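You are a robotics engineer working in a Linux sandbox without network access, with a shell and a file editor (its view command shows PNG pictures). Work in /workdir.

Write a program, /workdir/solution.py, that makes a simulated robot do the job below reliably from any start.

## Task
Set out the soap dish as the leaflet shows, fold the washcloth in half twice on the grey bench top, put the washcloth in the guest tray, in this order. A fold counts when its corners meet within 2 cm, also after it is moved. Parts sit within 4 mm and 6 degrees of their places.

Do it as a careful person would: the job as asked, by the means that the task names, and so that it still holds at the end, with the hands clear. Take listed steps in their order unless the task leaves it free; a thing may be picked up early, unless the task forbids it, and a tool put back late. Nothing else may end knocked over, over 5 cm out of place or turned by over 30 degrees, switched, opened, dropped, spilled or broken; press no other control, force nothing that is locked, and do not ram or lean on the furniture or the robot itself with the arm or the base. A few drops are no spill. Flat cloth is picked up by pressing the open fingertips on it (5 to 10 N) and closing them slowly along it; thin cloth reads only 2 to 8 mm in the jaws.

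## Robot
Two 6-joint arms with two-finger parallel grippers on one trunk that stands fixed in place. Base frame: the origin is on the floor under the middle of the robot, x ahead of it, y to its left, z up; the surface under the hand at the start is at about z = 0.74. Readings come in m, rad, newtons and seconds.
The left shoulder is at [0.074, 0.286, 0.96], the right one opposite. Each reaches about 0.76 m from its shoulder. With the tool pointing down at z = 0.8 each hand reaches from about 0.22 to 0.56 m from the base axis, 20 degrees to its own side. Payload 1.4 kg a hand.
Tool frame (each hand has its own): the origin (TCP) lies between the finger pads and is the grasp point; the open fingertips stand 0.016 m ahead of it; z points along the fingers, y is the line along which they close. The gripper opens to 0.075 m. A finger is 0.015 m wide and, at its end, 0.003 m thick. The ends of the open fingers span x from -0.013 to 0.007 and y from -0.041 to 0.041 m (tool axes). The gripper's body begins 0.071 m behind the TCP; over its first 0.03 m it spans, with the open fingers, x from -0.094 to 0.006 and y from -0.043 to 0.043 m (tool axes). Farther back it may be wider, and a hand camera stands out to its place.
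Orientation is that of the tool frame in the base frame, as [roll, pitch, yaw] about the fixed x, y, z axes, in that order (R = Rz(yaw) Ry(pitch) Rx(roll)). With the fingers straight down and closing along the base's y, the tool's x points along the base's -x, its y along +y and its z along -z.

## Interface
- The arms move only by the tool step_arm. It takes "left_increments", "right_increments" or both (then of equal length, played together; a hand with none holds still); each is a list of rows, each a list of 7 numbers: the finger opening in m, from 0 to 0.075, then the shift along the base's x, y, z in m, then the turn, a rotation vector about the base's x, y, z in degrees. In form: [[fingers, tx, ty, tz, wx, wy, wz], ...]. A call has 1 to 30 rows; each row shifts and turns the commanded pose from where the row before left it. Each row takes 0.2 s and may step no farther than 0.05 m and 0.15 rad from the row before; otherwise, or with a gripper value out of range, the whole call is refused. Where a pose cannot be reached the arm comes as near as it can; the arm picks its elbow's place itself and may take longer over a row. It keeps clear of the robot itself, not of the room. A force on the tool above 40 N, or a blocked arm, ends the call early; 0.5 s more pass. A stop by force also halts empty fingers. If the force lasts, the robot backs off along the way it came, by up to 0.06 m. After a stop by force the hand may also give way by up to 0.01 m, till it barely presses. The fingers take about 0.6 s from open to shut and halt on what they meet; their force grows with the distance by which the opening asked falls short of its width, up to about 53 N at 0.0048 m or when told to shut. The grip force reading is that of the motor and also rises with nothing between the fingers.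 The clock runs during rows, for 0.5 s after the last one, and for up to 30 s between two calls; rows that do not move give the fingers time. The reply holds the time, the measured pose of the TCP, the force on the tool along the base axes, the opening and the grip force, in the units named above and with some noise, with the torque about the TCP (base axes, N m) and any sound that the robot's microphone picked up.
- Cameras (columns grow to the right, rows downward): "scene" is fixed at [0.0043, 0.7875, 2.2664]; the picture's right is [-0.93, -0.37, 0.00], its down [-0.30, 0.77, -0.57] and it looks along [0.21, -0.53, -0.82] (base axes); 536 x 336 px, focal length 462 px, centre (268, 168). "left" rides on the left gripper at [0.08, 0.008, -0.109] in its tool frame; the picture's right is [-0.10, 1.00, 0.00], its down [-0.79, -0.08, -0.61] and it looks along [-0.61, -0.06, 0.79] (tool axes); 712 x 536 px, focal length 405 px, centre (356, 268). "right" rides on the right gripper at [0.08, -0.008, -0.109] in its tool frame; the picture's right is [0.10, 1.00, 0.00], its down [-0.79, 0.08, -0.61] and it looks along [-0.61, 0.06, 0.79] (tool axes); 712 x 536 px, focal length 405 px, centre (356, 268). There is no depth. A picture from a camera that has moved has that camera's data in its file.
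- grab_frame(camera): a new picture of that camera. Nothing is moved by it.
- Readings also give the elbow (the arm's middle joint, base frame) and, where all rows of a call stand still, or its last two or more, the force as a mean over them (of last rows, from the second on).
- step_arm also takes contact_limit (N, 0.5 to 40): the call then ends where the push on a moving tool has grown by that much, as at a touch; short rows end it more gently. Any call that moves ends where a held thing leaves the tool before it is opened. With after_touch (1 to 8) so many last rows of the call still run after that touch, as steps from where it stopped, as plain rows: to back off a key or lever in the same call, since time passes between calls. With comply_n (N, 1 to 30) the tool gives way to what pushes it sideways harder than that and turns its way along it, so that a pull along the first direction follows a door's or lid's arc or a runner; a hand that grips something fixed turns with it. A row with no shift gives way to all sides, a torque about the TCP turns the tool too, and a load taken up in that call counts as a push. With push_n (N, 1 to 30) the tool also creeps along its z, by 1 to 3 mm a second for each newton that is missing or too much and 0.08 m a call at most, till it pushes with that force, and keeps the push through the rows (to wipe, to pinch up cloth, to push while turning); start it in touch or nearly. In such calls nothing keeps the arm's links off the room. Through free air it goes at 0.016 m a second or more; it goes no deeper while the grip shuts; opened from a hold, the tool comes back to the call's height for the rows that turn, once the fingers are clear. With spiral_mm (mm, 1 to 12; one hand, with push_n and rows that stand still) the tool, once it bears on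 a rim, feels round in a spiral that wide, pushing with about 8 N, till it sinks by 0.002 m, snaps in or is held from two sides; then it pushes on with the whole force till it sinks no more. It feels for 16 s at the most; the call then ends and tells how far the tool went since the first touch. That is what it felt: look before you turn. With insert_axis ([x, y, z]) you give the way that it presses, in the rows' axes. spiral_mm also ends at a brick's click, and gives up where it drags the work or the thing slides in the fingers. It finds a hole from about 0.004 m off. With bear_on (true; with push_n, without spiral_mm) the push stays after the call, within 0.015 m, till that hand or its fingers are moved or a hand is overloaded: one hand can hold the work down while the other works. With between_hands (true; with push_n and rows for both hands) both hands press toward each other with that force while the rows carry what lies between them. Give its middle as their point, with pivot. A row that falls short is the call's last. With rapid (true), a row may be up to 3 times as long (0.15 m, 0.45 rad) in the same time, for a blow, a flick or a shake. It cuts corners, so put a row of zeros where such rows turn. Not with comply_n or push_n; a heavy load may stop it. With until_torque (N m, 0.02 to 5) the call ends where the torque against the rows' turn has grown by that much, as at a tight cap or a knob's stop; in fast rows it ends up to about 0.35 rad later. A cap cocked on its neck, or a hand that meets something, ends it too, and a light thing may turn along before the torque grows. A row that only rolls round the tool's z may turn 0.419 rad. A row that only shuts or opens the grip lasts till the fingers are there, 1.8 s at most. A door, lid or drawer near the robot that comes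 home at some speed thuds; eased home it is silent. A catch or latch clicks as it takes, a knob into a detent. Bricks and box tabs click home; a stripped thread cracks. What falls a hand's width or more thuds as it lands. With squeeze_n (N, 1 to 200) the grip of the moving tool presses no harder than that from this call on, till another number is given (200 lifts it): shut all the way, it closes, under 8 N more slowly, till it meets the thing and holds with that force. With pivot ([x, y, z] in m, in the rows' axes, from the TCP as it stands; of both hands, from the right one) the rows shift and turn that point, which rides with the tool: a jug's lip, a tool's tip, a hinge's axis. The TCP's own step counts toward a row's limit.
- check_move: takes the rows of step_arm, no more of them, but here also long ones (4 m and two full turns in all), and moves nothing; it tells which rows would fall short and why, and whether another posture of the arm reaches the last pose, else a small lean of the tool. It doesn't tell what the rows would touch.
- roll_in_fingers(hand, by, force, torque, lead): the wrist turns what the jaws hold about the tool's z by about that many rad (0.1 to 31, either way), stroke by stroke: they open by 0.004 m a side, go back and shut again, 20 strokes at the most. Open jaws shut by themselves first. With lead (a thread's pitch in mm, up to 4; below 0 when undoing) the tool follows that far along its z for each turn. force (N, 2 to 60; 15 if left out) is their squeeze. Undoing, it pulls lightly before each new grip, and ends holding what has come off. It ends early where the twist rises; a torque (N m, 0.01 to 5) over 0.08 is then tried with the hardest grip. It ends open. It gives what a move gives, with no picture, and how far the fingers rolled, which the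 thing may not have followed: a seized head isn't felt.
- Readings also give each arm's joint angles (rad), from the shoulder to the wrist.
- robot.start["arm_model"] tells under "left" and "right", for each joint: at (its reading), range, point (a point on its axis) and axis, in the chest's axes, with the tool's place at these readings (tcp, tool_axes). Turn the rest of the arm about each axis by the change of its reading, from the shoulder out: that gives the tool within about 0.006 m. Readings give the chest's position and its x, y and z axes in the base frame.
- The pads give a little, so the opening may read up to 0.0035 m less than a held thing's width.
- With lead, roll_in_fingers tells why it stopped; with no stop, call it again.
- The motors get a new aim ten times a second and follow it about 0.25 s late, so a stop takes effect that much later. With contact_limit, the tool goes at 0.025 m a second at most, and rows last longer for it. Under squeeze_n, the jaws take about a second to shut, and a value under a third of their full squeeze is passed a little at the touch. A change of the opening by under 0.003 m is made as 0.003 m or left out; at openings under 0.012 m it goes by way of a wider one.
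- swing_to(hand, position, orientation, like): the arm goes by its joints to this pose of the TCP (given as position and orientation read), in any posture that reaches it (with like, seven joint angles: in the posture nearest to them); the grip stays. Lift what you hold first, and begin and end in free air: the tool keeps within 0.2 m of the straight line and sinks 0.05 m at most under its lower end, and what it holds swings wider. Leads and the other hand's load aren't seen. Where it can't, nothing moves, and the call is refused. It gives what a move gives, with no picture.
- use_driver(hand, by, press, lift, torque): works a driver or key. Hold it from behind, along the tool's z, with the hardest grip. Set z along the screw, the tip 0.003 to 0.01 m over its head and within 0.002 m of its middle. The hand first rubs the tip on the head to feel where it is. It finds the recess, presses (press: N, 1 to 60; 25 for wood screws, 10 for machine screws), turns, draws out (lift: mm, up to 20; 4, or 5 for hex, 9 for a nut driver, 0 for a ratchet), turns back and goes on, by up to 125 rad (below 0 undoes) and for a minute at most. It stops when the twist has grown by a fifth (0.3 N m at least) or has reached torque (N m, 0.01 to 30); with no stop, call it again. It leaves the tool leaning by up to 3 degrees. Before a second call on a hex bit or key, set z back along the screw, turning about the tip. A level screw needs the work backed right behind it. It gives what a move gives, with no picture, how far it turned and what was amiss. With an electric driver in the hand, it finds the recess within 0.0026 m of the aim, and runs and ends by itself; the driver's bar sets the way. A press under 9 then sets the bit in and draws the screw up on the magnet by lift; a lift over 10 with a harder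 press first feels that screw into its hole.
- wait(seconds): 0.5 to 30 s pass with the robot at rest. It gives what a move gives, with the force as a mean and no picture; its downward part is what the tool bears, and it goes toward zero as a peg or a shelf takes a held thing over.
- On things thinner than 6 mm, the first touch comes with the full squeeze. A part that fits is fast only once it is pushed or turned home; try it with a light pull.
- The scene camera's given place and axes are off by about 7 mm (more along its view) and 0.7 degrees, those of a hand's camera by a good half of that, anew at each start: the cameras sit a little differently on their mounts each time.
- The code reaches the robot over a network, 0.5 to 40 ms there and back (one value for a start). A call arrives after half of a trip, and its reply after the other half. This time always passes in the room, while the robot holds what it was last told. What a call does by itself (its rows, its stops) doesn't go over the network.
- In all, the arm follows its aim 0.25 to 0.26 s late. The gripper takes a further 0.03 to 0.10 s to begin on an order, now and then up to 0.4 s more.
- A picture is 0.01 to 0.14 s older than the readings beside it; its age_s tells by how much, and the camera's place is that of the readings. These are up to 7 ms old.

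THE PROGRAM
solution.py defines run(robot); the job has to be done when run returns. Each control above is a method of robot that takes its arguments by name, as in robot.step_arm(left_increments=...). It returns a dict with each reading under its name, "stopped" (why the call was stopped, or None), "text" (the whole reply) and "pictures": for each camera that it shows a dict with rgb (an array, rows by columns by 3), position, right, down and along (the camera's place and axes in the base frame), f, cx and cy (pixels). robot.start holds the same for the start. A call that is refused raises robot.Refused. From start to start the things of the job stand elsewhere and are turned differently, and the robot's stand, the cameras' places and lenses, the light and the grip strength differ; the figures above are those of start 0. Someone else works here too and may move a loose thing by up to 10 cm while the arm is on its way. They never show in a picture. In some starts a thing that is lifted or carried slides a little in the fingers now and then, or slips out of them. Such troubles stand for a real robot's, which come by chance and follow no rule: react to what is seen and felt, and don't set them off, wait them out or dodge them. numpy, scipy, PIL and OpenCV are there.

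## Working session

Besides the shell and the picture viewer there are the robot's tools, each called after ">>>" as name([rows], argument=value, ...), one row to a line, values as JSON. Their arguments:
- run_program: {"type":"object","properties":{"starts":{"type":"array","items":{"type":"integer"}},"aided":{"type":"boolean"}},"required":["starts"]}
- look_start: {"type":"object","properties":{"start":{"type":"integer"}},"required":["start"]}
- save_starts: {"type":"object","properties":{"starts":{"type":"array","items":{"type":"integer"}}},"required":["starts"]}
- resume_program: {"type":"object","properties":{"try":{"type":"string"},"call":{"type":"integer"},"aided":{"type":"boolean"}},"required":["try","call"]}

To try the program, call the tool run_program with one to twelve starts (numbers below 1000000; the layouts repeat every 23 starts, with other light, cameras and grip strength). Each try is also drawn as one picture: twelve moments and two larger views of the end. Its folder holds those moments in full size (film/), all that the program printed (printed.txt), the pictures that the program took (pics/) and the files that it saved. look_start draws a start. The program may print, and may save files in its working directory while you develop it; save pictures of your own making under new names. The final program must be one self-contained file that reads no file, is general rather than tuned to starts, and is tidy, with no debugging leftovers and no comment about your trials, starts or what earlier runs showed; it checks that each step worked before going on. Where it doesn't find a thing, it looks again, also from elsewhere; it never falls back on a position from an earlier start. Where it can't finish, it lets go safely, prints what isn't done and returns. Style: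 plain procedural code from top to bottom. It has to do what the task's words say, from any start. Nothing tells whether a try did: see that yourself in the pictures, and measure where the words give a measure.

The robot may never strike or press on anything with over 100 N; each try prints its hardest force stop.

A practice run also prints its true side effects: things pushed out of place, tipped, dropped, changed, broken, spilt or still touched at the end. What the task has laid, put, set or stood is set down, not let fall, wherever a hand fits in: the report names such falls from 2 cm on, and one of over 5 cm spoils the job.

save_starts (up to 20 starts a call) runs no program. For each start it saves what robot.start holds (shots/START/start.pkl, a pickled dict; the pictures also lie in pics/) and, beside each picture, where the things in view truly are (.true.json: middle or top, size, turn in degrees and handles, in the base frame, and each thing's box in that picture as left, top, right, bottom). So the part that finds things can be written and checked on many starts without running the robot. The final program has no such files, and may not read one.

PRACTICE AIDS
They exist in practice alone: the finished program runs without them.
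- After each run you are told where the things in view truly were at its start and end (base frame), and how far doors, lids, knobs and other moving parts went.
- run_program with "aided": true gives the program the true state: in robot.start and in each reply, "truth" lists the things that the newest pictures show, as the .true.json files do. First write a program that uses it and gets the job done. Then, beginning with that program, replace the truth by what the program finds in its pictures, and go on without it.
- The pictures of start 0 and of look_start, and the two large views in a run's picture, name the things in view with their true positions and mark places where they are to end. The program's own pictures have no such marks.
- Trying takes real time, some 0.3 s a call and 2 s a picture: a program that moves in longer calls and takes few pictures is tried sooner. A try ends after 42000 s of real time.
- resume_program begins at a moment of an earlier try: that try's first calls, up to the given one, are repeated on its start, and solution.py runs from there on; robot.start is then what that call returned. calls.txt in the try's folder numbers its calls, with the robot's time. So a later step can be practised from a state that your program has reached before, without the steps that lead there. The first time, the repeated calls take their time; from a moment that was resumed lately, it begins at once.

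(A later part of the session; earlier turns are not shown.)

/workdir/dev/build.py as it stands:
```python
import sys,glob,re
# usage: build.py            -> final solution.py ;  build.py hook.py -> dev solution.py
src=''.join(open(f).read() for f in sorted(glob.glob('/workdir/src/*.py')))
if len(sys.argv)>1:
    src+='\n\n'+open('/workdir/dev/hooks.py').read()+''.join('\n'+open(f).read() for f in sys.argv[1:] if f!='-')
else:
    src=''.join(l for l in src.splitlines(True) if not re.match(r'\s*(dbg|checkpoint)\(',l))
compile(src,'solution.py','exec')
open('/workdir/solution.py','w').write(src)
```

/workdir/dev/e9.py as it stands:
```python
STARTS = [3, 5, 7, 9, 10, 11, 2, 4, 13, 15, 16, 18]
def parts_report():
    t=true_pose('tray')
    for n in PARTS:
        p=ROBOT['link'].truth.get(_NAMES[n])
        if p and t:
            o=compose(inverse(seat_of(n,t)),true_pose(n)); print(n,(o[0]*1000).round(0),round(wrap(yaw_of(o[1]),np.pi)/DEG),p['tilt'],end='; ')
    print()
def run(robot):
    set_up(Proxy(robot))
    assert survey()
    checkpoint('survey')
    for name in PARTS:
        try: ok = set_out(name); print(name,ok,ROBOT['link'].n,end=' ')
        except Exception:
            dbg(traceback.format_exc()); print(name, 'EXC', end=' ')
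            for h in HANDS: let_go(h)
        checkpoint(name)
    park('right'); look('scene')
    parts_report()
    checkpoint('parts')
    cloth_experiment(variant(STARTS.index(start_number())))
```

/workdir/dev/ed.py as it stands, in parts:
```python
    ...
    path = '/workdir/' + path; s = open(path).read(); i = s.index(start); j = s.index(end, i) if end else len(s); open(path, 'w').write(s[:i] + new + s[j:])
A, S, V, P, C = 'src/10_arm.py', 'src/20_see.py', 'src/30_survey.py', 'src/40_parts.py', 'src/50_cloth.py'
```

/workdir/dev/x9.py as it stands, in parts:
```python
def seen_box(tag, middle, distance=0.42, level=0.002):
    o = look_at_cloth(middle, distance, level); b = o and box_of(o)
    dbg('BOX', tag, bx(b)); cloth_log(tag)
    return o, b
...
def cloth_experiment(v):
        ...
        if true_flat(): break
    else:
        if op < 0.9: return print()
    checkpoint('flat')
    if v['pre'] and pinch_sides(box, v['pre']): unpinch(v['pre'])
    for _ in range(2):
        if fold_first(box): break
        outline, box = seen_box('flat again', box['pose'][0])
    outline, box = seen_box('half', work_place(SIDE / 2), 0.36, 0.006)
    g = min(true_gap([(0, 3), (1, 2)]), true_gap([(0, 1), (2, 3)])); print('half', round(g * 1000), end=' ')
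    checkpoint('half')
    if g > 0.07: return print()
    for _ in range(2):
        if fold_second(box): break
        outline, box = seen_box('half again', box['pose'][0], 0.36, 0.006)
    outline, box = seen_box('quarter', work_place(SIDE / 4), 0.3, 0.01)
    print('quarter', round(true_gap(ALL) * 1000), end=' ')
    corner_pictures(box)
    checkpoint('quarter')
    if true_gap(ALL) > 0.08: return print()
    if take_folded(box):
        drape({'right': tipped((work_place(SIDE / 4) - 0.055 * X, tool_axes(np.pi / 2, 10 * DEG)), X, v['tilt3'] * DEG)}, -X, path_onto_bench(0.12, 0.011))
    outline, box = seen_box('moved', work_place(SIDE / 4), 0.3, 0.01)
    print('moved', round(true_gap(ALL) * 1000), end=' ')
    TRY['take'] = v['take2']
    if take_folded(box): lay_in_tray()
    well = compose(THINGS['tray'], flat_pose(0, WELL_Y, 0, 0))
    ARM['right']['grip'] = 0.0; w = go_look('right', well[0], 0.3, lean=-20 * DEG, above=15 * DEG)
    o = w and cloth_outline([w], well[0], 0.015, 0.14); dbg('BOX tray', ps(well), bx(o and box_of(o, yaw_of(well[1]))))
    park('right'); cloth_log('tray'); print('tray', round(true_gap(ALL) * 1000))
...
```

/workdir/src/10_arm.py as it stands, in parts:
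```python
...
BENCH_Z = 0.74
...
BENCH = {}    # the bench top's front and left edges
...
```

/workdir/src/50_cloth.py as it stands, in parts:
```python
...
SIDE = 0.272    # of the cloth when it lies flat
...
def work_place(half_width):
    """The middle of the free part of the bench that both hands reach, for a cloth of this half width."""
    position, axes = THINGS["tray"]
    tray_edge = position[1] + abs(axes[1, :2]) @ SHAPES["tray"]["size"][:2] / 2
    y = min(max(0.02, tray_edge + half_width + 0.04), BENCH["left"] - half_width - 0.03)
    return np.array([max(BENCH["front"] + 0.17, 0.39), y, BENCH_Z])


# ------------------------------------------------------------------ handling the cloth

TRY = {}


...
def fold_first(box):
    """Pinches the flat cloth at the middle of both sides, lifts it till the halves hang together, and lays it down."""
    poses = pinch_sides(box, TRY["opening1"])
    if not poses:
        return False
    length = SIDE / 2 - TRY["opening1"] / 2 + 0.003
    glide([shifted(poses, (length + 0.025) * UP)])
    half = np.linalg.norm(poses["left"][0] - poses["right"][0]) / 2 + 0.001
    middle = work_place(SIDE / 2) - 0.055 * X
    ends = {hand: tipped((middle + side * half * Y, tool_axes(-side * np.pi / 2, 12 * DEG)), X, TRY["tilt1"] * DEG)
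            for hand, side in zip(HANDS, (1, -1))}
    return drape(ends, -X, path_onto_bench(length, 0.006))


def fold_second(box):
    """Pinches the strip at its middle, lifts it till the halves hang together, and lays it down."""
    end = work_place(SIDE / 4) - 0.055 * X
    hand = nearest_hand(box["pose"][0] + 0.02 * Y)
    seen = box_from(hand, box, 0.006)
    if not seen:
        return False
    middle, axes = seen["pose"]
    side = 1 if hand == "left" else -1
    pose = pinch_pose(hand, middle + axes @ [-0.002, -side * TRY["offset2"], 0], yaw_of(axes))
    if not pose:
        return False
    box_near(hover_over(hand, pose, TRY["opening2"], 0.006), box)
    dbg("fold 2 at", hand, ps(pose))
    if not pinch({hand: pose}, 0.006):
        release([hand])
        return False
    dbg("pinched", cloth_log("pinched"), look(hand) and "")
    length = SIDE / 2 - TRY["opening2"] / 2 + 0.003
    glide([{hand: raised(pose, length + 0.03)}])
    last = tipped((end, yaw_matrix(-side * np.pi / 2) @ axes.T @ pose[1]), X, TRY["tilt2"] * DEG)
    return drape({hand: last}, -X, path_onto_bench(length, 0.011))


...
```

```bash
cd /workdir && python3 - <<'E'
import re
p='src/50_cloth.py'; s=open(p).read()
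s=s.replace('''    return np.array([max(BENCH["front"] + 0.17, 0.39), y, BENCH_Z])
''','''    return np.array([max(BENCH["front"] + 0.17, 0.39), y, BENCH_Z])


def fold_place(half_width):
    """Where the middle of a fold is laid down, with the rest of the cloth beyond it."""
    return np.array([max(BENCH["front"] + 0.05, 0.315), work_place(half_width)[1], BENCH_Z])
''')
s=s.replace("middle = work_place(SIDE / 2) - 0.055 * X","middle = fold_place(SIDE / 2)")
s=s.replace("end = work_place(SIDE / 4) - 0.055 * X","end = fold_place(SIDE / 4)")
open(p,'w').write(s)
p='dev/x9.py'; s=open(p).read()
s=s.replace("work_place(SIDE / 4) - 0.055 * X","fold_place(SIDE / 4)")
s=s.replace("seen_box('half', work_place(SIDE / 2)","seen_box('half', fold_place(SIDE / 2) + 0.06 * X").replace("seen_box('quarter', work_place(SIDE / 4)","seen_box('quarter', fold_place(SIDE / 4) + 0.06 * X").replace("seen_box('moved', work_place(SIDE / 4)","seen_box('moved', fold_place(SIDE / 4) + 0.06 * X")
open(p,'w').write(s)
E
python3 dev/build.py dev/x9.py dev/e9.py && cat dev/fake.py | head -70
```

```text
# offline stand-in: exact kinematics, cloth drawn as a polygon that follows a script. usage: fake.py run variant
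import sys, os, pickle, glob
os.makedirs('/tmp/fake_start0', exist_ok=True); os.chdir('/tmp/fake_start0')
exec(compile(open('/workdir/solution.py').read(), '/workdir/solution.py', 'exec'))
class Fake:
    class Refused(Exception): pass
    def __init__(s, run):
        s.a, t, m, si, b, n, s.truth0 = pickle.load(open(f'/workdir/runs/{run}/state_parts.pkl', 'rb'))
        ARM.update(s.a); s.cmd = {h: chain(h, s.a[h]['q'])[0] for h in HANDS}; s.w = {h: 0.05 for h in HANDS}
        s.pics = pickle.load(open(f'/workdir/shots/{int(run.split("start")[1]) % 23}/start.pkl', 'rb'))['pictures']
        s.t = 0; c = np.array(s.truth0['washcloth']['own_corners']); s.poly = np.array([c[2], c[1], c[1] + [0.02, 0.1, 0], c[3]]); s.start = s.reply(); s.low = 9
    def reply(s):
        r = {'stopped': None, 'text': '', 'time_s': s.t}
        for h in HANDS:
            r.update({h + '_position': s.cmd[h][0].tolist(), h + '_orientation': Rotation.from_matrix(s.cmd[h][1]).as_euler('xyz').tolist(), h + '_grip_width': s.w[h], h + '_contact_force': [0, 0, 0], h + '_joint angles': [0] * 7})
        r['truth'] = [dict(s.truth0['washcloth'], lies_open=1.0, own_corners=np.tile(s.poly[0], (4, 1)).tolist())]
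        return r
    def step_arm(s, **k):
        for h in HANDS:
            rows = k.get(h + '_increments', [])
            assert len(rows) <= 30 and (h + '_increments' not in k or rows)
            for row in rows:
                assert 0 <= row[0] <= 0.075 and np.linalg.norm(row[1:4]) <= 0.05 and np.linalg.norm(row[4:]) * DEG <= 0.15, row
                s.cmd[h] = s.cmd[h][0] + row[1:4], turn(np.array(row[4:]) * DEG) @ s.cmd[h][1]; s.w[h] = max(row[0], 0.004)
        if 'left_increments' in k and 'right_increments' in k: assert len(k['left_increments']) == len(k['right_increments'])
        s.t += 0.5 + 0.2 * max(len(k.get(h + '_increments', [])) for h in HANDS)
        return s.reply()
    def grab_frame(s, camera):
        p = dict(s.pics[camera]); im = np.full(p['rgb'].shape, 130, np.uint8)
        pose = compose(hand_pose(camera), ARM[camera]['camera']) if camera in HANDS else camera_pose(p)
        P = np.concatenate([np.linspace(a, b, 20) for a, b in zip(s.poly, np.roll(s.poly, 1, 0))]); P[:, 2] = 0.742
        u = project({'pose': pose, 'f': p['f'], 'centre': np.array([p['cx'], p['cy']]) - 0.5}, P)
        cv2.fillPoly(im, [np.clip(u, -5000, 5000).round().astype(np.int32)], (60, 130, 90)); p['rgb'] = im
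        return s.reply() | {'pictures': {camera: p}}
F = Fake(sys.argv[1]); restore(F, f'/workdir/runs/{sys.argv[1]}/state_parts.pkl')
# no friction in the stand-in
FRICTION[:] = 0; STIFFNESS[:] = 1e5
for h in HANDS: ARM[h]['lead'][:] = 0
_drape = drape
def rect(c, sx, sy): return np.array([c + [a * sx / 2, b * sy / 2, 0] for a, b in ((-1, -1), (1, -1), (1, 1), (-1, 1))])
def drape(ends, way, path):
    r = _drape(ends, way, path); length = 0.24 if path[0][1] > 0.2 else 0.12; c = np.mean([p[0] for p in ends.values()], 0) - way * length / 2
    F.poly = rect(c, SIDE, SIDE) if length > 0.2 else rect(c, SIDE / 2, SIDE) if len(ends) == 2 else rect(c, SIDE / 2, SIDE / 2)
    return r
def true_flat(): return True
_glide = glide
def glide(stops, *a, **k):
    r = _glide(stops, *a, **k)
    for h, p in stops[-1].items():
        e = np.linalg.norm(hand_pose(h)[0] - p[0]); t = np.linalg.norm(turn_of(hand_pose(h)[1] @ p[1].T)) / DEG
        if e > 0.003 or t > 5: dbg('  GLIDE', h, ps(p), 'short', round(e * 1000), 'tip', round(t))
    return r
exec(sys.argv[2]); print('time', F.t, 'calls', ROBOT['link'].n)
```

```bash
cd /workdir && ls runs | grep 016 | head -20; for s in $(ls runs | grep 016_ | head -3); do timeout 500 python3 dev/fake.py $s "cloth_experiment(variant(0))" | tail -2; grep GLIDE /tmp/fake_start0/dbg.txt | head -12; done
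```

```text
016_start0
016_start1
016_start13
016_start14
016_start15
016_start17
016_start2
016_start20
016_start22
016_start4
016_start6
016_start8
variant [45, -45, 0, 0.045, 0.001, 30, 0.07, 0.002, 30, (45, 0.014, 0.05), (0, 0.012, 0.04), 0]: open 1.0 True half 0 quarter 0 moved 0 tray 0
time 297.6999999999998 calls 544
[404]   GLIDE right (0.3700 -0.0817 1.0400 | -108.0) short 0 tip 5
[502]   GLIDE right (0.5200 0.0200 0.8820 | -90.0) short 0 tip 17
variant [45, -45, 0, 0.045, 0.001, 30, 0.07, 0.002, 30, (45, 0.014, 0.05), (0, 0.012, 0.04), 0]: open 1.0 True half 0 quarter 0 moved 0 tray 0
time 298.09999999999974 calls 482
[345]   GLIDE left (0.5760 0.1400 0.7520 | 108.0) short 0 tip 5
[345]   GLIDE right (0.5760 -0.1000 0.7520 | -108.0) short 0 tip 10
[440]   GLIDE right (0.5410 0.0200 0.8820 | -90.0) short 0 tip 22
[468]   GLIDE right (0.5480 -0.3833 0.9350 | -179.8) short 0 tip 9
[471]   GLIDE right (0.5484 -0.4833 0.9150 | -179.8) short 0 tip 12
[472]   GLIDE right (0.5484 -0.4853 0.8690 | -179.8) short 0 tip 9
variant [45, -45, 0, 0.045, 0.001, 30, 0.07, 0.002, 30, (45, 0.014, 0.05), (0, 0.012, 0.04), 0]: open 1.0 True half 0 quarter 0 moved 0 tray 0
time 300.3999999999997 calls 919
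[877]   GLIDE right (0.5200 0.0200 0.8820 | -90.0) short 0 tip 18
```

>>> run_program(starts=[3,5,7,9,10,11,2,4,13,15,16,18], aided=true)

```text
start 3: the program ran to its end; ended at 776 s after 461 calls; force stops 0; side effects: none; picture: runs/018_start3/film.png
truly, at the start (base frame, m): guest tray middle [0.457, -0.316, 0.753], turned -164.0 degrees; soap dish middle [0.338, 0.227, 0.749], turned -88.0 degrees; slatted soap rest middle [0.631, 0.085, 0.751], turned 18.0 degrees; soap bar middle [0.445, 0.214, 0.753], turned 98.0 degrees; washcloth middle [0.459, 0.01, 0.758], its own corners [[0.491, 0.012, 0.743], [0.538, -0.087, 0.743], [0.317, 0.005, 0.746], [0.462, 0.153, 0.744]], 43% lying open; grey bench top top [0.635, -0.45, 0.74], turned -90.0 degrees; guest tray top [0.446, -0.278, 0.745], turned -164.0 degrees
truly, at the end (base frame, m): guest tray middle [0.459, -0.322, 0.753], turned -163.0 degrees; soap dish middle [0.488, -0.418, 0.754], turned -163.0 degrees; slatted soap rest middle [0.487, -0.417, 0.76], turned 17.0 degrees; soap bar middle [0.488, -0.419, 0.784], turned 17.0 degrees; washcloth middle [0.445, -0.273, 0.757], its own corners [[0.522, -0.327, 0.755], [0.511, -0.326, 0.748], [0.528, -0.314, 0.748], [0.534, -0.307, 0.748]], 28% lying open; grey bench top top [0.635, -0.45, 0.74], turned -90.0 degrees; guest tray top [0.448, -0.284, 0.745], turned -163.0 degrees; long peg middle [0.555, -0.517, 0.783], turned -90.0 degrees; peg deck middle [0.4, -0.645, 0.762], turned -90.0 degrees; long peg middle [0.555, -0.565, 0.783], turned -90.0 degrees; long peg middle [0.555, -0.613, 0.783], turned -90.0 degrees; long peg middle [0.615, -0.541, 0.783], turned -90.0 degrees; long peg block middle [0.585, -0.565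, 0.75], turned -90.0 degrees
dish True 143 rest True 213 soap True 275 dish [0. 0. 0.] 0 0; rest [ 1. -1.  0.] 0 0; soap [1. 1. 0.] 0 0; 
variant [45, -45, 0, 0.045, 0.001, 30, 0.07, 0.002, 30, (45, 0.014, 0.05), (0, 0.012, 0.04), 0]: open 0.98 True half 8 quarter 36 moved 39 tray 30

start 5: the program ran to its end; ended at 814 s after 536 calls; force stops 1, the hardest at 41 N; side effects: none; picture: runs/018_start5/film.png
truly, at the start (base frame, m): guest tray middle [0.485, -0.169, 0.753], turned 78.0 degrees; soap dish middle [0.313, 0.321, 0.749], turned 120.0 degrees; slatted soap rest middle [0.621, 0.17, 0.751], turned -43.0 degrees; soap bar middle [0.466, 0.338, 0.753], turned -29.0 degrees; washcloth middle [0.409, 0.11, 0.758], its own corners [[0.441, 0.112, 0.743], [0.488, 0.013, 0.743], [0.267, 0.105, 0.746], [0.412, 0.254, 0.744]], 43% lying open; grey bench top top [0.585, -0.35, 0.74], turned -90.0 degrees; guest tray top [0.523, -0.177, 0.745], turned 78.0 degrees
truly, at the end (base frame, m): guest tray middle [0.484, -0.168, 0.753], turned 78.0 degrees; soap dish middle [0.385, -0.148, 0.754], turned 78.0 degrees; slatted soap rest middle [0.387, -0.15, 0.76], turned -102.0 degrees; soap bar middle [0.385, -0.15, 0.784], turned -101.0 degrees; washcloth middle [0.453, 0.128, 0.751], its own corners [[0.372, 0.123, 0.743], [0.53, -0.018, 0.748], [0.314, 0.119, 0.747], [0.527, 0.277, 0.744]], 50% lying open; grey bench top top [0.585, -0.35, 0.74], turned -90.0 degrees; guest tray top [0.522, -0.177, 0.745], turned 78.0 degrees
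dish True 242 rest True 308 soap True 379 dish [-1.  1.  0.] 0 0; rest [-3. -1.  0.] 0 0; soap [-3.  1.  0.] 1 0; 
variant [90, 0, 0.045, 0.045, 0.001, 30, 0.05, 0.002, 30, (45, 0.022, 0.05), (45, 0.014, 0.05), 20]: open 0.47 False open 0.51 False open 0.5 False

start 7: the program ran to its end; ended at 1086 s after 696 calls; force stops 1, the hardest at 49 N; side effects: none; picture: runs/018_start7/film.png
truly, at the start (base frame, m): guest tray middle [0.396, -0.222, 0.753], turned 85.0 degrees; soap dish middle [0.283, 0.262, 0.749], turned 129.0 degrees; slatted soap rest middle [0.527, 0.216, 0.751], turned -32.0 degrees; soap bar middle [0.545, -0.016, 0.753], turned -76.0 degrees; washcloth middle [0.359, 0.06, 0.758], its own corners [[0.391, 0.062, 0.743], [0.438, -0.037, 0.743], [0.217, 0.055, 0.746], [0.362, 0.204, 0.744]], 43% lying open; grey bench top top [0.535, -0.4, 0.74], turned -90.0 degrees; guest tray top [0.435, -0.226, 0.745], turned 85.0 degrees
truly, at the end (base frame, m): 
dish False 344 rest False 516 soap EXC dish [  0. -21.   8.] 1 0; rest [ -1. -19.   8.] 0 0; soap [ 0.  1. 36.] -2 4; 
variant [45, 0, 0, 0.07, 0.001, 30, 0.07, 0.004, 0, (28, 0.016, 0.05), (45, 0.022, 0.05), 0]: open 0.43 False open 0.43 False open 0.43 False

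start 9: the program ran to its end; ended at 986 s after 619 calls; force stops 0; side effects: none; picture: runs/018_start9/film.png
truly, at the start (base frame, m): guest tray middle [0.472, -0.184, 0.753], turned -30.0 degrees; soap dish middle [0.354, 0.292, 0.749], turned -70.0 degrees; slatted soap rest middle [0.598, 0.242, 0.751], turned -100.0 degrees; soap bar middle [0.459, 0.306, 0.753], turned -107.0 degrees; washcloth middle [0.459, 0.11, 0.758], its own corners [[0.491, 0.112, 0.743], [0.538, 0.013, 0.743], [0.317, 0.105, 0.746], [0.462, 0.253, 0.744]], 43% lying open; grey bench top top [0.635, -0.35, 0.74], turned -90.0 degrees; guest tray top [0.453, -0.218, 0.745], turned -30.0 degrees
truly, at the end (base frame, m): guest tray middle [0.472, -0.184, 0.753], turned -30.0 degrees; soap dish middle [0.522, -0.098, 0.754], turned 150.0 degrees; slatted soap rest middle [0.522, -0.098, 0.76], turned 149.0 degrees; soap bar middle [0.52, -0.097, 0.784], turned -30.0 degrees; washcloth middle [0.45, -0.223, 0.757], its own corners [[0.465, -0.324, 0.748], [0.433, -0.299, 0.749], [0.462, -0.3, 0.748], [0.507, -0.313, 0.748]], 31% lying open; grey bench top top [0.635, -0.35, 0.74], turned -90.0 degrees; guest tray top [0.453, -0.218, 0.745], turned -30.0 degrees; peg deck middle [0.4, -0.545, 0.762], turned -90.0 degrees; long peg middle [0.555, -0.417, 0.783], turned -90.0 degrees; long peg middle [0.555, -0.465, 0.783], turned -90.0 degrees; long peg middle [0.555, -0.513, 0.783], turned -90.0 degrees; long peg block middle [0.585, -0.465, 0.75], turned -90.0 degrees; long peg middle [0.615, -0.441, 0.783], turned -90.0 degrees; long peg middle [0.615, -0.489, 0.783], turned -90.0 degrees
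dish True 149 rest True 234 soap True 415 dish [ 0. -1.  0.] 0 0; rest [ 0. -1.  0.] -1 0; soap [-2. -1.  0.] 0 0; 
variant [45, -45, 0.07, 0.07, 0.002, 0, 0.05, 0.004, 0, (45, 0.014, 0.05), (28, 0.016, 0.05), 20]: open 1.0 True half 15 quarter 61 moved 56 tray 75

start 10: the program ran to its end; ended at 777 s after 482 calls; force stops 0; side effects: none; picture: runs/018_start10/film.png
truly, at the start (base frame, m): guest tray middle [0.515, -0.319, 0.753], turned 75.0 degrees; soap dish middle [0.392, 0.22, 0.749], turned -128.0 degrees; slatted soap rest middle [0.602, 0.118, 0.751], turned 139.0 degrees; soap bar middle [0.613, -0.028, 0.753], turned 33.0 degrees; washcloth middle [0.459, 0.01, 0.758], its own corners [[0.491, 0.012, 0.743], [0.538, -0.087, 0.743], [0.317, 0.005, 0.746], [0.462, 0.153, 0.744]], 43% lying open; grey bench top top [0.635, -0.45, 0.74], turned -90.0 degrees; guest tray top [0.553, -0.329, 0.745], turned 75.0 degrees
truly, at the end (base frame, m): guest tray middle [0.515, -0.319, 0.753], turned 75.0 degrees; soap dish middle [0.418, -0.294, 0.754], turned -105.0 degrees; slatted soap rest middle [0.416, -0.293, 0.76], turned -105.0 degrees; soap bar middle [0.416, -0.295, 0.784], turned 76.0 degrees; washcloth middle [0.557, -0.332, 0.757], its own corners [[0.463, -0.329, 0.755], [0.485, -0.369, 0.748], [0.473, -0.368, 0.748], [0.469, -0.371, 0.752]], 29% lying open; grey bench top top [0.635, -0.45, 0.74], turned -90.0 degrees; guest tray top [0.553, -0.329, 0.745], turned 75.0 degrees; long peg middle [0.555, -0.517, 0.783], turned -90.0 degrees; peg deck middle [0.4, -0.645, 0.762], turned -90.0 degrees; long peg middle [0.555, -0.565, 0.783], turned -90.0 degrees; long peg middle [0.555, -0.613, 0.783], turned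 -90.0 degrees; long peg middle [0.615, -0.541, 0.783], turned -90.0 degrees; long peg block middle [0.585, -0.565, 0.75], turned -90.0 degrees
dish True 132 rest True 194 soap True 266 dish [-1.  0.  0.] 0 0; rest [-1.  2.  0.] 0 0; soap [-2.  2.  0.] 1 0; 
variant [90, -45, 0.03, 0.06, 0.001, 30, 0.06, 0.002, 30, (45, 0.022, 0.05), (0, 0.012, 0.04), 0]: open 1.0 True half 9 quarter 61 moved 65 tray 46

start 11: the program ran to its end; ended at 758 s after 488 calls; force stops 0; side effects: none; picture: runs/018_start11/film.png
truly, at the start (base frame, m): guest tray middle [0.533, -0.338, 0.753], turned -3.0 degrees; soap dish middle [0.344, 0.152, 0.749], turned 78.0 degrees; slatted soap rest middle [0.611, -0.062, 0.751], turned -136.0 degrees; soap bar middle [0.655, 0.117, 0.753], turned -6.0 degrees; washcloth middle [0.459, -0.04, 0.758], its own corners [[0.491, -0.038, 0.743], [0.538, -0.137, 0.743], [0.317, -0.045, 0.746], [0.462, 0.103, 0.744]], 43% lying open; grey bench top top [0.635, -0.5, 0.74], turned -90.0 degrees; guest tray top [0.531, -0.377, 0.745], turned -3.0 degrees
truly, at the end (base frame, m): guest tray middle [0.533, -0.338, 0.753], turned -3.0 degrees; soap dish middle [0.539, -0.237, 0.754], turned -4.0 degrees; slatted soap rest middle [0.538, -0.237, 0.76], turned 176.0 degrees; soap bar middle [0.538, -0.237, 0.784], turned -4.0 degrees; washcloth middle [0.392, 0.032, 0.756], its own corners [[0.462, -0.03, 0.743], [0.409, -0.039, 0.743], [0.422, -0.039, 0.743], [0.486, 0.03, 0.743]], 27% lying open; grey bench top top [0.635, -0.5, 0.74], turned -90.0 degrees; guest tray leaflet middle [0.817, -0.19, 0.873], turned -94.0 degrees
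dish True 142 rest True 197 soap True 265 dish [1. 1. 0.] -1 0; rest [-0.  1.  0.] -1 0; soap [-0.  1.  0.] -1 0; 
variant [45, 0, 0.06, 0.03, 0.002, 0, 0.04, 0.002, 30, (0, 0.012, 0.04), (45, 0.014, 0.05), 20]: open 0.46 False open 0.46 False open 0.99 True half 13 quarter 103

start 2: the program ran to its end; ended at 760 s after 426 calls; force stops 0; side effects: none; picture: runs/018_start2/film.png
truly, at the start (base frame, m): guest tray middle [0.524, -0.28, 0.753], turned -116.0 degrees; soap dish middle [0.332, 0.191, 0.749], turned 78.0 degrees; slatted soap rest middle [0.609, -0.006, 0.751], turned 148.0 degrees; soap bar middle [0.545, 0.12, 0.753], turned -90.0 degrees; washcloth middle [0.459, 0.01, 0.758], its own corners [[0.491, 0.012, 0.743], [0.538, -0.087, 0.743], [0.317, 0.005, 0.746], [0.462, 0.153, 0.744]], 43% lying open; grey bench top top [0.635, -0.45, 0.74], turned -90.0 degrees; guest tray top [0.489, -0.263, 0.745], turned -116.0 degrees
truly, at the end (base frame, m): guest tray middle [0.524, -0.28, 0.753], turned -116.0 degrees; soap dish middle [0.614, -0.323, 0.754], turned 64.0 degrees; slatted soap rest middle [0.578, -0.039, 0.763], turned 150.0 degrees; soap bar middle [0.613, -0.323, 0.762], turned -116.0 degrees; washcloth middle [0.445, 0.054, 0.744], its own corners [[0.583, 0.189, 0.743], [0.464, 0.029, 0.749], [0.313, -0.075, 0.743], [0.315, 0.185, 0.746]], 88% lying open; grey bench top top [0.635, -0.45, 0.74], turned -90.0 degrees; guest tray top [0.489, -0.263, 0.745], turned -116.0 degrees
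dish True 137 rest False 252 soap EXC dish [-1. -0.  0.] 0 0; rest [-241. -156.   -9.] 83 90; soap [ -0.  -1. -22.] 0 0; 
variant [45, -45, 0, 0.045, 0.001, 30, 0.07, 0.002, 30, (45, 0.014, 0.05), (0, 0.012, 0.04), 0]: open 0.85 False open 0.9 False open 0.88 False

start 4: the program ran to its end; ended at 850 s after 565 calls; force stops 0; side effects: none; picture: runs/018_start4/film.png
truly, at the start (base frame, m): guest tray middle [0.5, -0.292, 0.753], turned 78.0 degrees; soap dish middle [0.566, -0.043, 0.749], turned 47.0 degrees; slatted soap rest middle [0.664, 0.23, 0.751], turned -94.0 degrees; soap bar middle [0.306, 0.276, 0.753], turned -106.0 degrees; washcloth middle [0.392, 0.045, 0.757], its own corners [[0.406, 0.042, 0.743], [0.469, -0.05, 0.743], [0.249, 0.06, 0.747], [0.407, 0.176, 0.744]], 44% lying open; grey bench top top [0.585, -0.4, 0.74], turned -90.0 degrees; guest tray top [0.538, -0.3, 0.745], turned 78.0 degrees; long peg middle [0.505, -0.467, 0.783], turned -90.0 degrees
truly, at the end (base frame, m): guest tray middle [0.499, -0.291, 0.753], turned 78.0 degrees; soap dish middle [0.402, -0.271, 0.754], turned 78.0 degrees; slatted soap rest middle [0.403, -0.273, 0.76], turned -103.0 degrees; soap bar middle [0.403, -0.272, 0.784], turned -101.0 degrees; washcloth middle [0.392, 0.045, 0.757], its own corners [[0.406, 0.042, 0.743], [0.469, -0.05, 0.743], [0.249, 0.06, 0.747], [0.407, 0.176, 0.744]], 44% lying open; guest tray top [0.538, -0.299, 0.745], turned 78.0 degrees
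dish True 266 rest True 393 soap True 492 dish [-1. -1.  0.] 0 0; rest [-2. -2.  0.] -1 0; soap [-1. -2.  0.] 1 0; 
variant [90, 0, 0.045, 0.045, 0.001, 30, 0.05, 0.002, 30, (45, 0.022, 0.05), (45, 0.014, 0.05), 20]: open 0.44 False open 0.44 False open 0.44 False

start 13: the program ran to its end; ended at 710 s after 453 calls; force stops 0; side effects: none; picture: runs/018_start13/film.png
truly, at the start (base frame, m): guest tray middle [0.446, -0.351, 0.753], turned -129.0 degrees; soap dish middle [0.563, -0.041, 0.749], turned 91.0 degrees; slatted soap rest middle [0.458, 0.155, 0.751], turned -73.0 degrees; soap bar middle [0.315, 0.186, 0.753], turned -113.0 degrees; washcloth middle [0.395, -0.042, 0.76], its own corners [[0.412, -0.041, 0.743], [0.473, -0.129, 0.743], [0.262, -0.039, 0.743], [0.401, 0.1, 0.744]], 37% lying open; grey bench top top [0.585, -0.5, 0.74], turned -90.0 degrees; guest tray top [0.416, -0.326, 0.745], turned -129.0 degrees
truly, at the end (base frame, m): guest tray middle [0.446, -0.354, 0.753], turned -130.0 degrees; soap dish middle [0.523, -0.418, 0.754], turned 51.0 degrees; slatted soap rest middle [0.524, -0.419, 0.76], turned -129.0 degrees; soap bar middle [0.525, -0.416, 0.784], turned -130.0 degrees; washcloth middle [0.452, -0.079, 0.753], its own corners [[0.452, -0.067, 0.743], [0.497, -0.136, 0.743], [0.262, -0.095, 0.753], [0.446, -0.106, 0.743]], 40% lying open; grey bench top top [0.585, -0.5, 0.74], turned -90.0 degrees; guest tray top [0.416, -0.329, 0.745], turned -130.0 degrees
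dish True 189 rest True 252 soap True 305 dish [-0.  0.  0.] 1 0; rest [-0.  2.  0.] 1 0; soap [-3.  0.  0.] 0 0; 
variant [45, 0, 0, 0.07, 0.001, 30, 0.07, 0.004, 0, (28, 0.016, 0.05), (45, 0.022, 0.05), 0]: open 0.4 False open 0.4 False no corners

start 15: the program ran to its end; ended at 790 s after 542 calls; force stops 0; side effects: none; picture: runs/018_start15/film.png
truly, at the start (base frame, m): guest tray middle [0.509, -0.336, 0.753], turned 106.0 degrees; soap dish middle [0.381, 0.151, 0.749], turned -165.0 degrees; slatted soap rest middle [0.695, 0.081, 0.751], turned 3.0 degrees; soap bar middle [0.51, 0.141, 0.753], turned -103.0 degrees; washcloth middle [0.409, -0.04, 0.758], its own corners [[0.441, -0.038, 0.743], [0.488, -0.137, 0.743], [0.267, -0.045, 0.746], [0.412, 0.103, 0.744]], 43% lying open; grey bench top top [0.585, -0.5, 0.74], turned -90.0 degrees; guest tray top [0.547, -0.325, 0.745], turned 106.0 degrees; long peg middle [0.505, -0.567, 0.783], turned -90.0 degrees
truly, at the end (base frame, m): guest tray middle [0.513, -0.335, 0.753], turned 106.0 degrees; soap dish middle [0.418, -0.362, 0.754], turned 106.0 degrees; slatted soap rest middle [0.417, -0.364, 0.76], turned -74.0 degrees; soap bar middle [0.417, -0.361, 0.784], turned 106.0 degrees; washcloth middle [0.402, -0.022, 0.757], its own corners [[0.445, -0.032, 0.743], [0.493, -0.124, 0.757], [0.265, -0.052, 0.747], [0.37, 0.138, 0.747]], 45% lying open; grey bench top top [0.585, -0.5, 0.74], turned -90.0 degrees; guest tray top [0.551, -0.324, 0.745], turned 106.0 degrees
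dish True 206 rest True 288 soap True 362 dish [ 0. -1.  0.] 0 0; rest [-1.  0.  0.] 0 0; soap [ 1. -1.  0.] 0 0; 
variant [45, -45, 0.07, 0.07, 0.002, 0, 0.05, 0.004, 0, (45, 0.014, 0.05), (28, 0.016, 0.05), 20]: open 0.44 False open 0.45 False open 0.45 False

start 16: the program ran to its end; ended at 1084 s after 660 calls; force stops 0; side effects: none; picture: runs/018_start16/film.png
truly, at the start (base frame, m): guest tray middle [0.402, -0.207, 0.753], turned 176.0 degrees; soap dish middle [0.301, 0.261, 0.749], turned 16.0 degrees; slatted soap rest middle [0.525, 0.216, 0.751], turned 83.0 degrees; soap bar middle [0.485, 0.053, 0.753], turned 4.0 degrees; washcloth middle [0.359, 0.06, 0.758], its own corners [[0.391, 0.062, 0.743], [0.438, -0.037, 0.743], [0.217, 0.055, 0.746], [0.362, 0.204, 0.744]], 43% lying open; grey bench top top [0.535, -0.4, 0.74], turned -90.0 degrees; guest tray top [0.405, -0.168, 0.745], turned 176.0 degrees; long peg middle [0.455, -0.467, 0.783], turned -90.0 degrees
truly, at the end (base frame, m): guest tray middle [0.402, -0.207, 0.753], turned 176.0 degrees; soap dish middle [0.395, -0.307, 0.754], turned 176.0 degrees; slatted soap rest middle [0.398, -0.308, 0.76], turned -3.0 degrees; soap bar middle [0.333, -0.318, 0.777], turned -1.0 degrees; washcloth middle [0.44, 0.007, 0.756], its own corners [[0.439, 0.063, 0.743], [0.513, -0.06, 0.743], [0.261, -0.02, 0.755], [0.513, -0.043, 0.756]], 35% lying open; grey bench top top [0.535, -0.4, 0.74], turned -90.0 degrees; guest tray top [0.405, -0.168, 0.745], turned 176.0 degrees; long peg middle [0.455, -0.467, 0.783], turned -90.0 degrees
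dish True 146 rest True 212 soap False 551 dish [0. 0. 0.] 0 0; rest [-3.  1.  0.] 1 0; soap [ 61.  16. -18.] 3 19; 
variant [90, -45, 0.03, 0.06, 0.001, 30, 0.06, 0.002, 30, (45, 0.022, 0.05), (0, 0.012, 0.04), 0]: open 0.35 False no corners

start 18: the program ran to its end; ended at 1543 s after 983 calls; force stops 0; side effects: none; picture: runs/018_start18/film.png
truly, at the start (base frame, m): guest tray middle [0.538, -0.297, 0.753], turned 148.0 degrees; soap dish middle [0.536, 0.215, 0.749], turned -88.0 degrees; slatted soap rest middle [0.596, 0.084, 0.751], turned 80.0 degrees; soap bar middle [0.659, -0.051, 0.753], turned -34.0 degrees; washcloth middle [0.436, -0.006, 0.758], its own corners [[0.453, -0.005, 0.743], [0.516, -0.096, 0.743], [0.292, -0.023, 0.748], [0.467, 0.127, 0.744]], 46% lying open; grey bench top top [0.635, -0.45, 0.74], turned -90.0 degrees; guest tray top [0.558, -0.264, 0.745], turned 148.0 degrees; long peg middle [0.555, -0.517, 0.783], turned -90.0 degrees
truly, at the end (base frame, m): guest tray middle [0.538, -0.296, 0.753], turned 148.0 degrees; soap dish middle [0.484, -0.381, 0.754], turned -32.0 degrees; slatted soap rest middle [0.483, -0.382, 0.76], turned -33.0 degrees; soap bar middle [0.483, -0.381, 0.784], turned -33.0 degrees; washcloth middle [0.592, -0.257, 0.762], its own corners [[0.551, -0.351, 0.751], [0.585, -0.356, 0.748], [0.568, -0.205, 0.748], [0.707, -0.221, 0.748]], 32% lying open; grey bench top top [0.635, -0.45, 0.74], turned -90.0 degrees; guest tray top [0.559, -0.263, 0.745], turned 148.0 degrees; long peg middle [0.555, -0.517, 0.783], turned -90.0 degrees; peg deck middle [0.4, -0.645, 0.762], turned -90.0 degrees; long peg middle [0.555, -0.565, 0.783], turned -90.0 degrees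; long peg middle [0.555, -0.613, 0.783], turned -90.0 degrees; long peg middle [0.615, -0.541, 0.783], turned -90.0 degrees; long peg block middle [0.585, -0.565, 0.75], turned -90.0 degrees
dish True 234 rest True 384 soap True 773 dish [1. 1. 0.] 0 0; rest [1. 2. 0.] -1 0; soap [2. 1. 0.] -1 0; 
variant [45, 0, 0.06, 0.03, 0.002, 0, 0.04, 0.002, 30, (0, 0.012, 0.04), (45, 0.014, 0.05), 20]: open 1.0 True half 15 quarter 53 moved 144 tray 203
```

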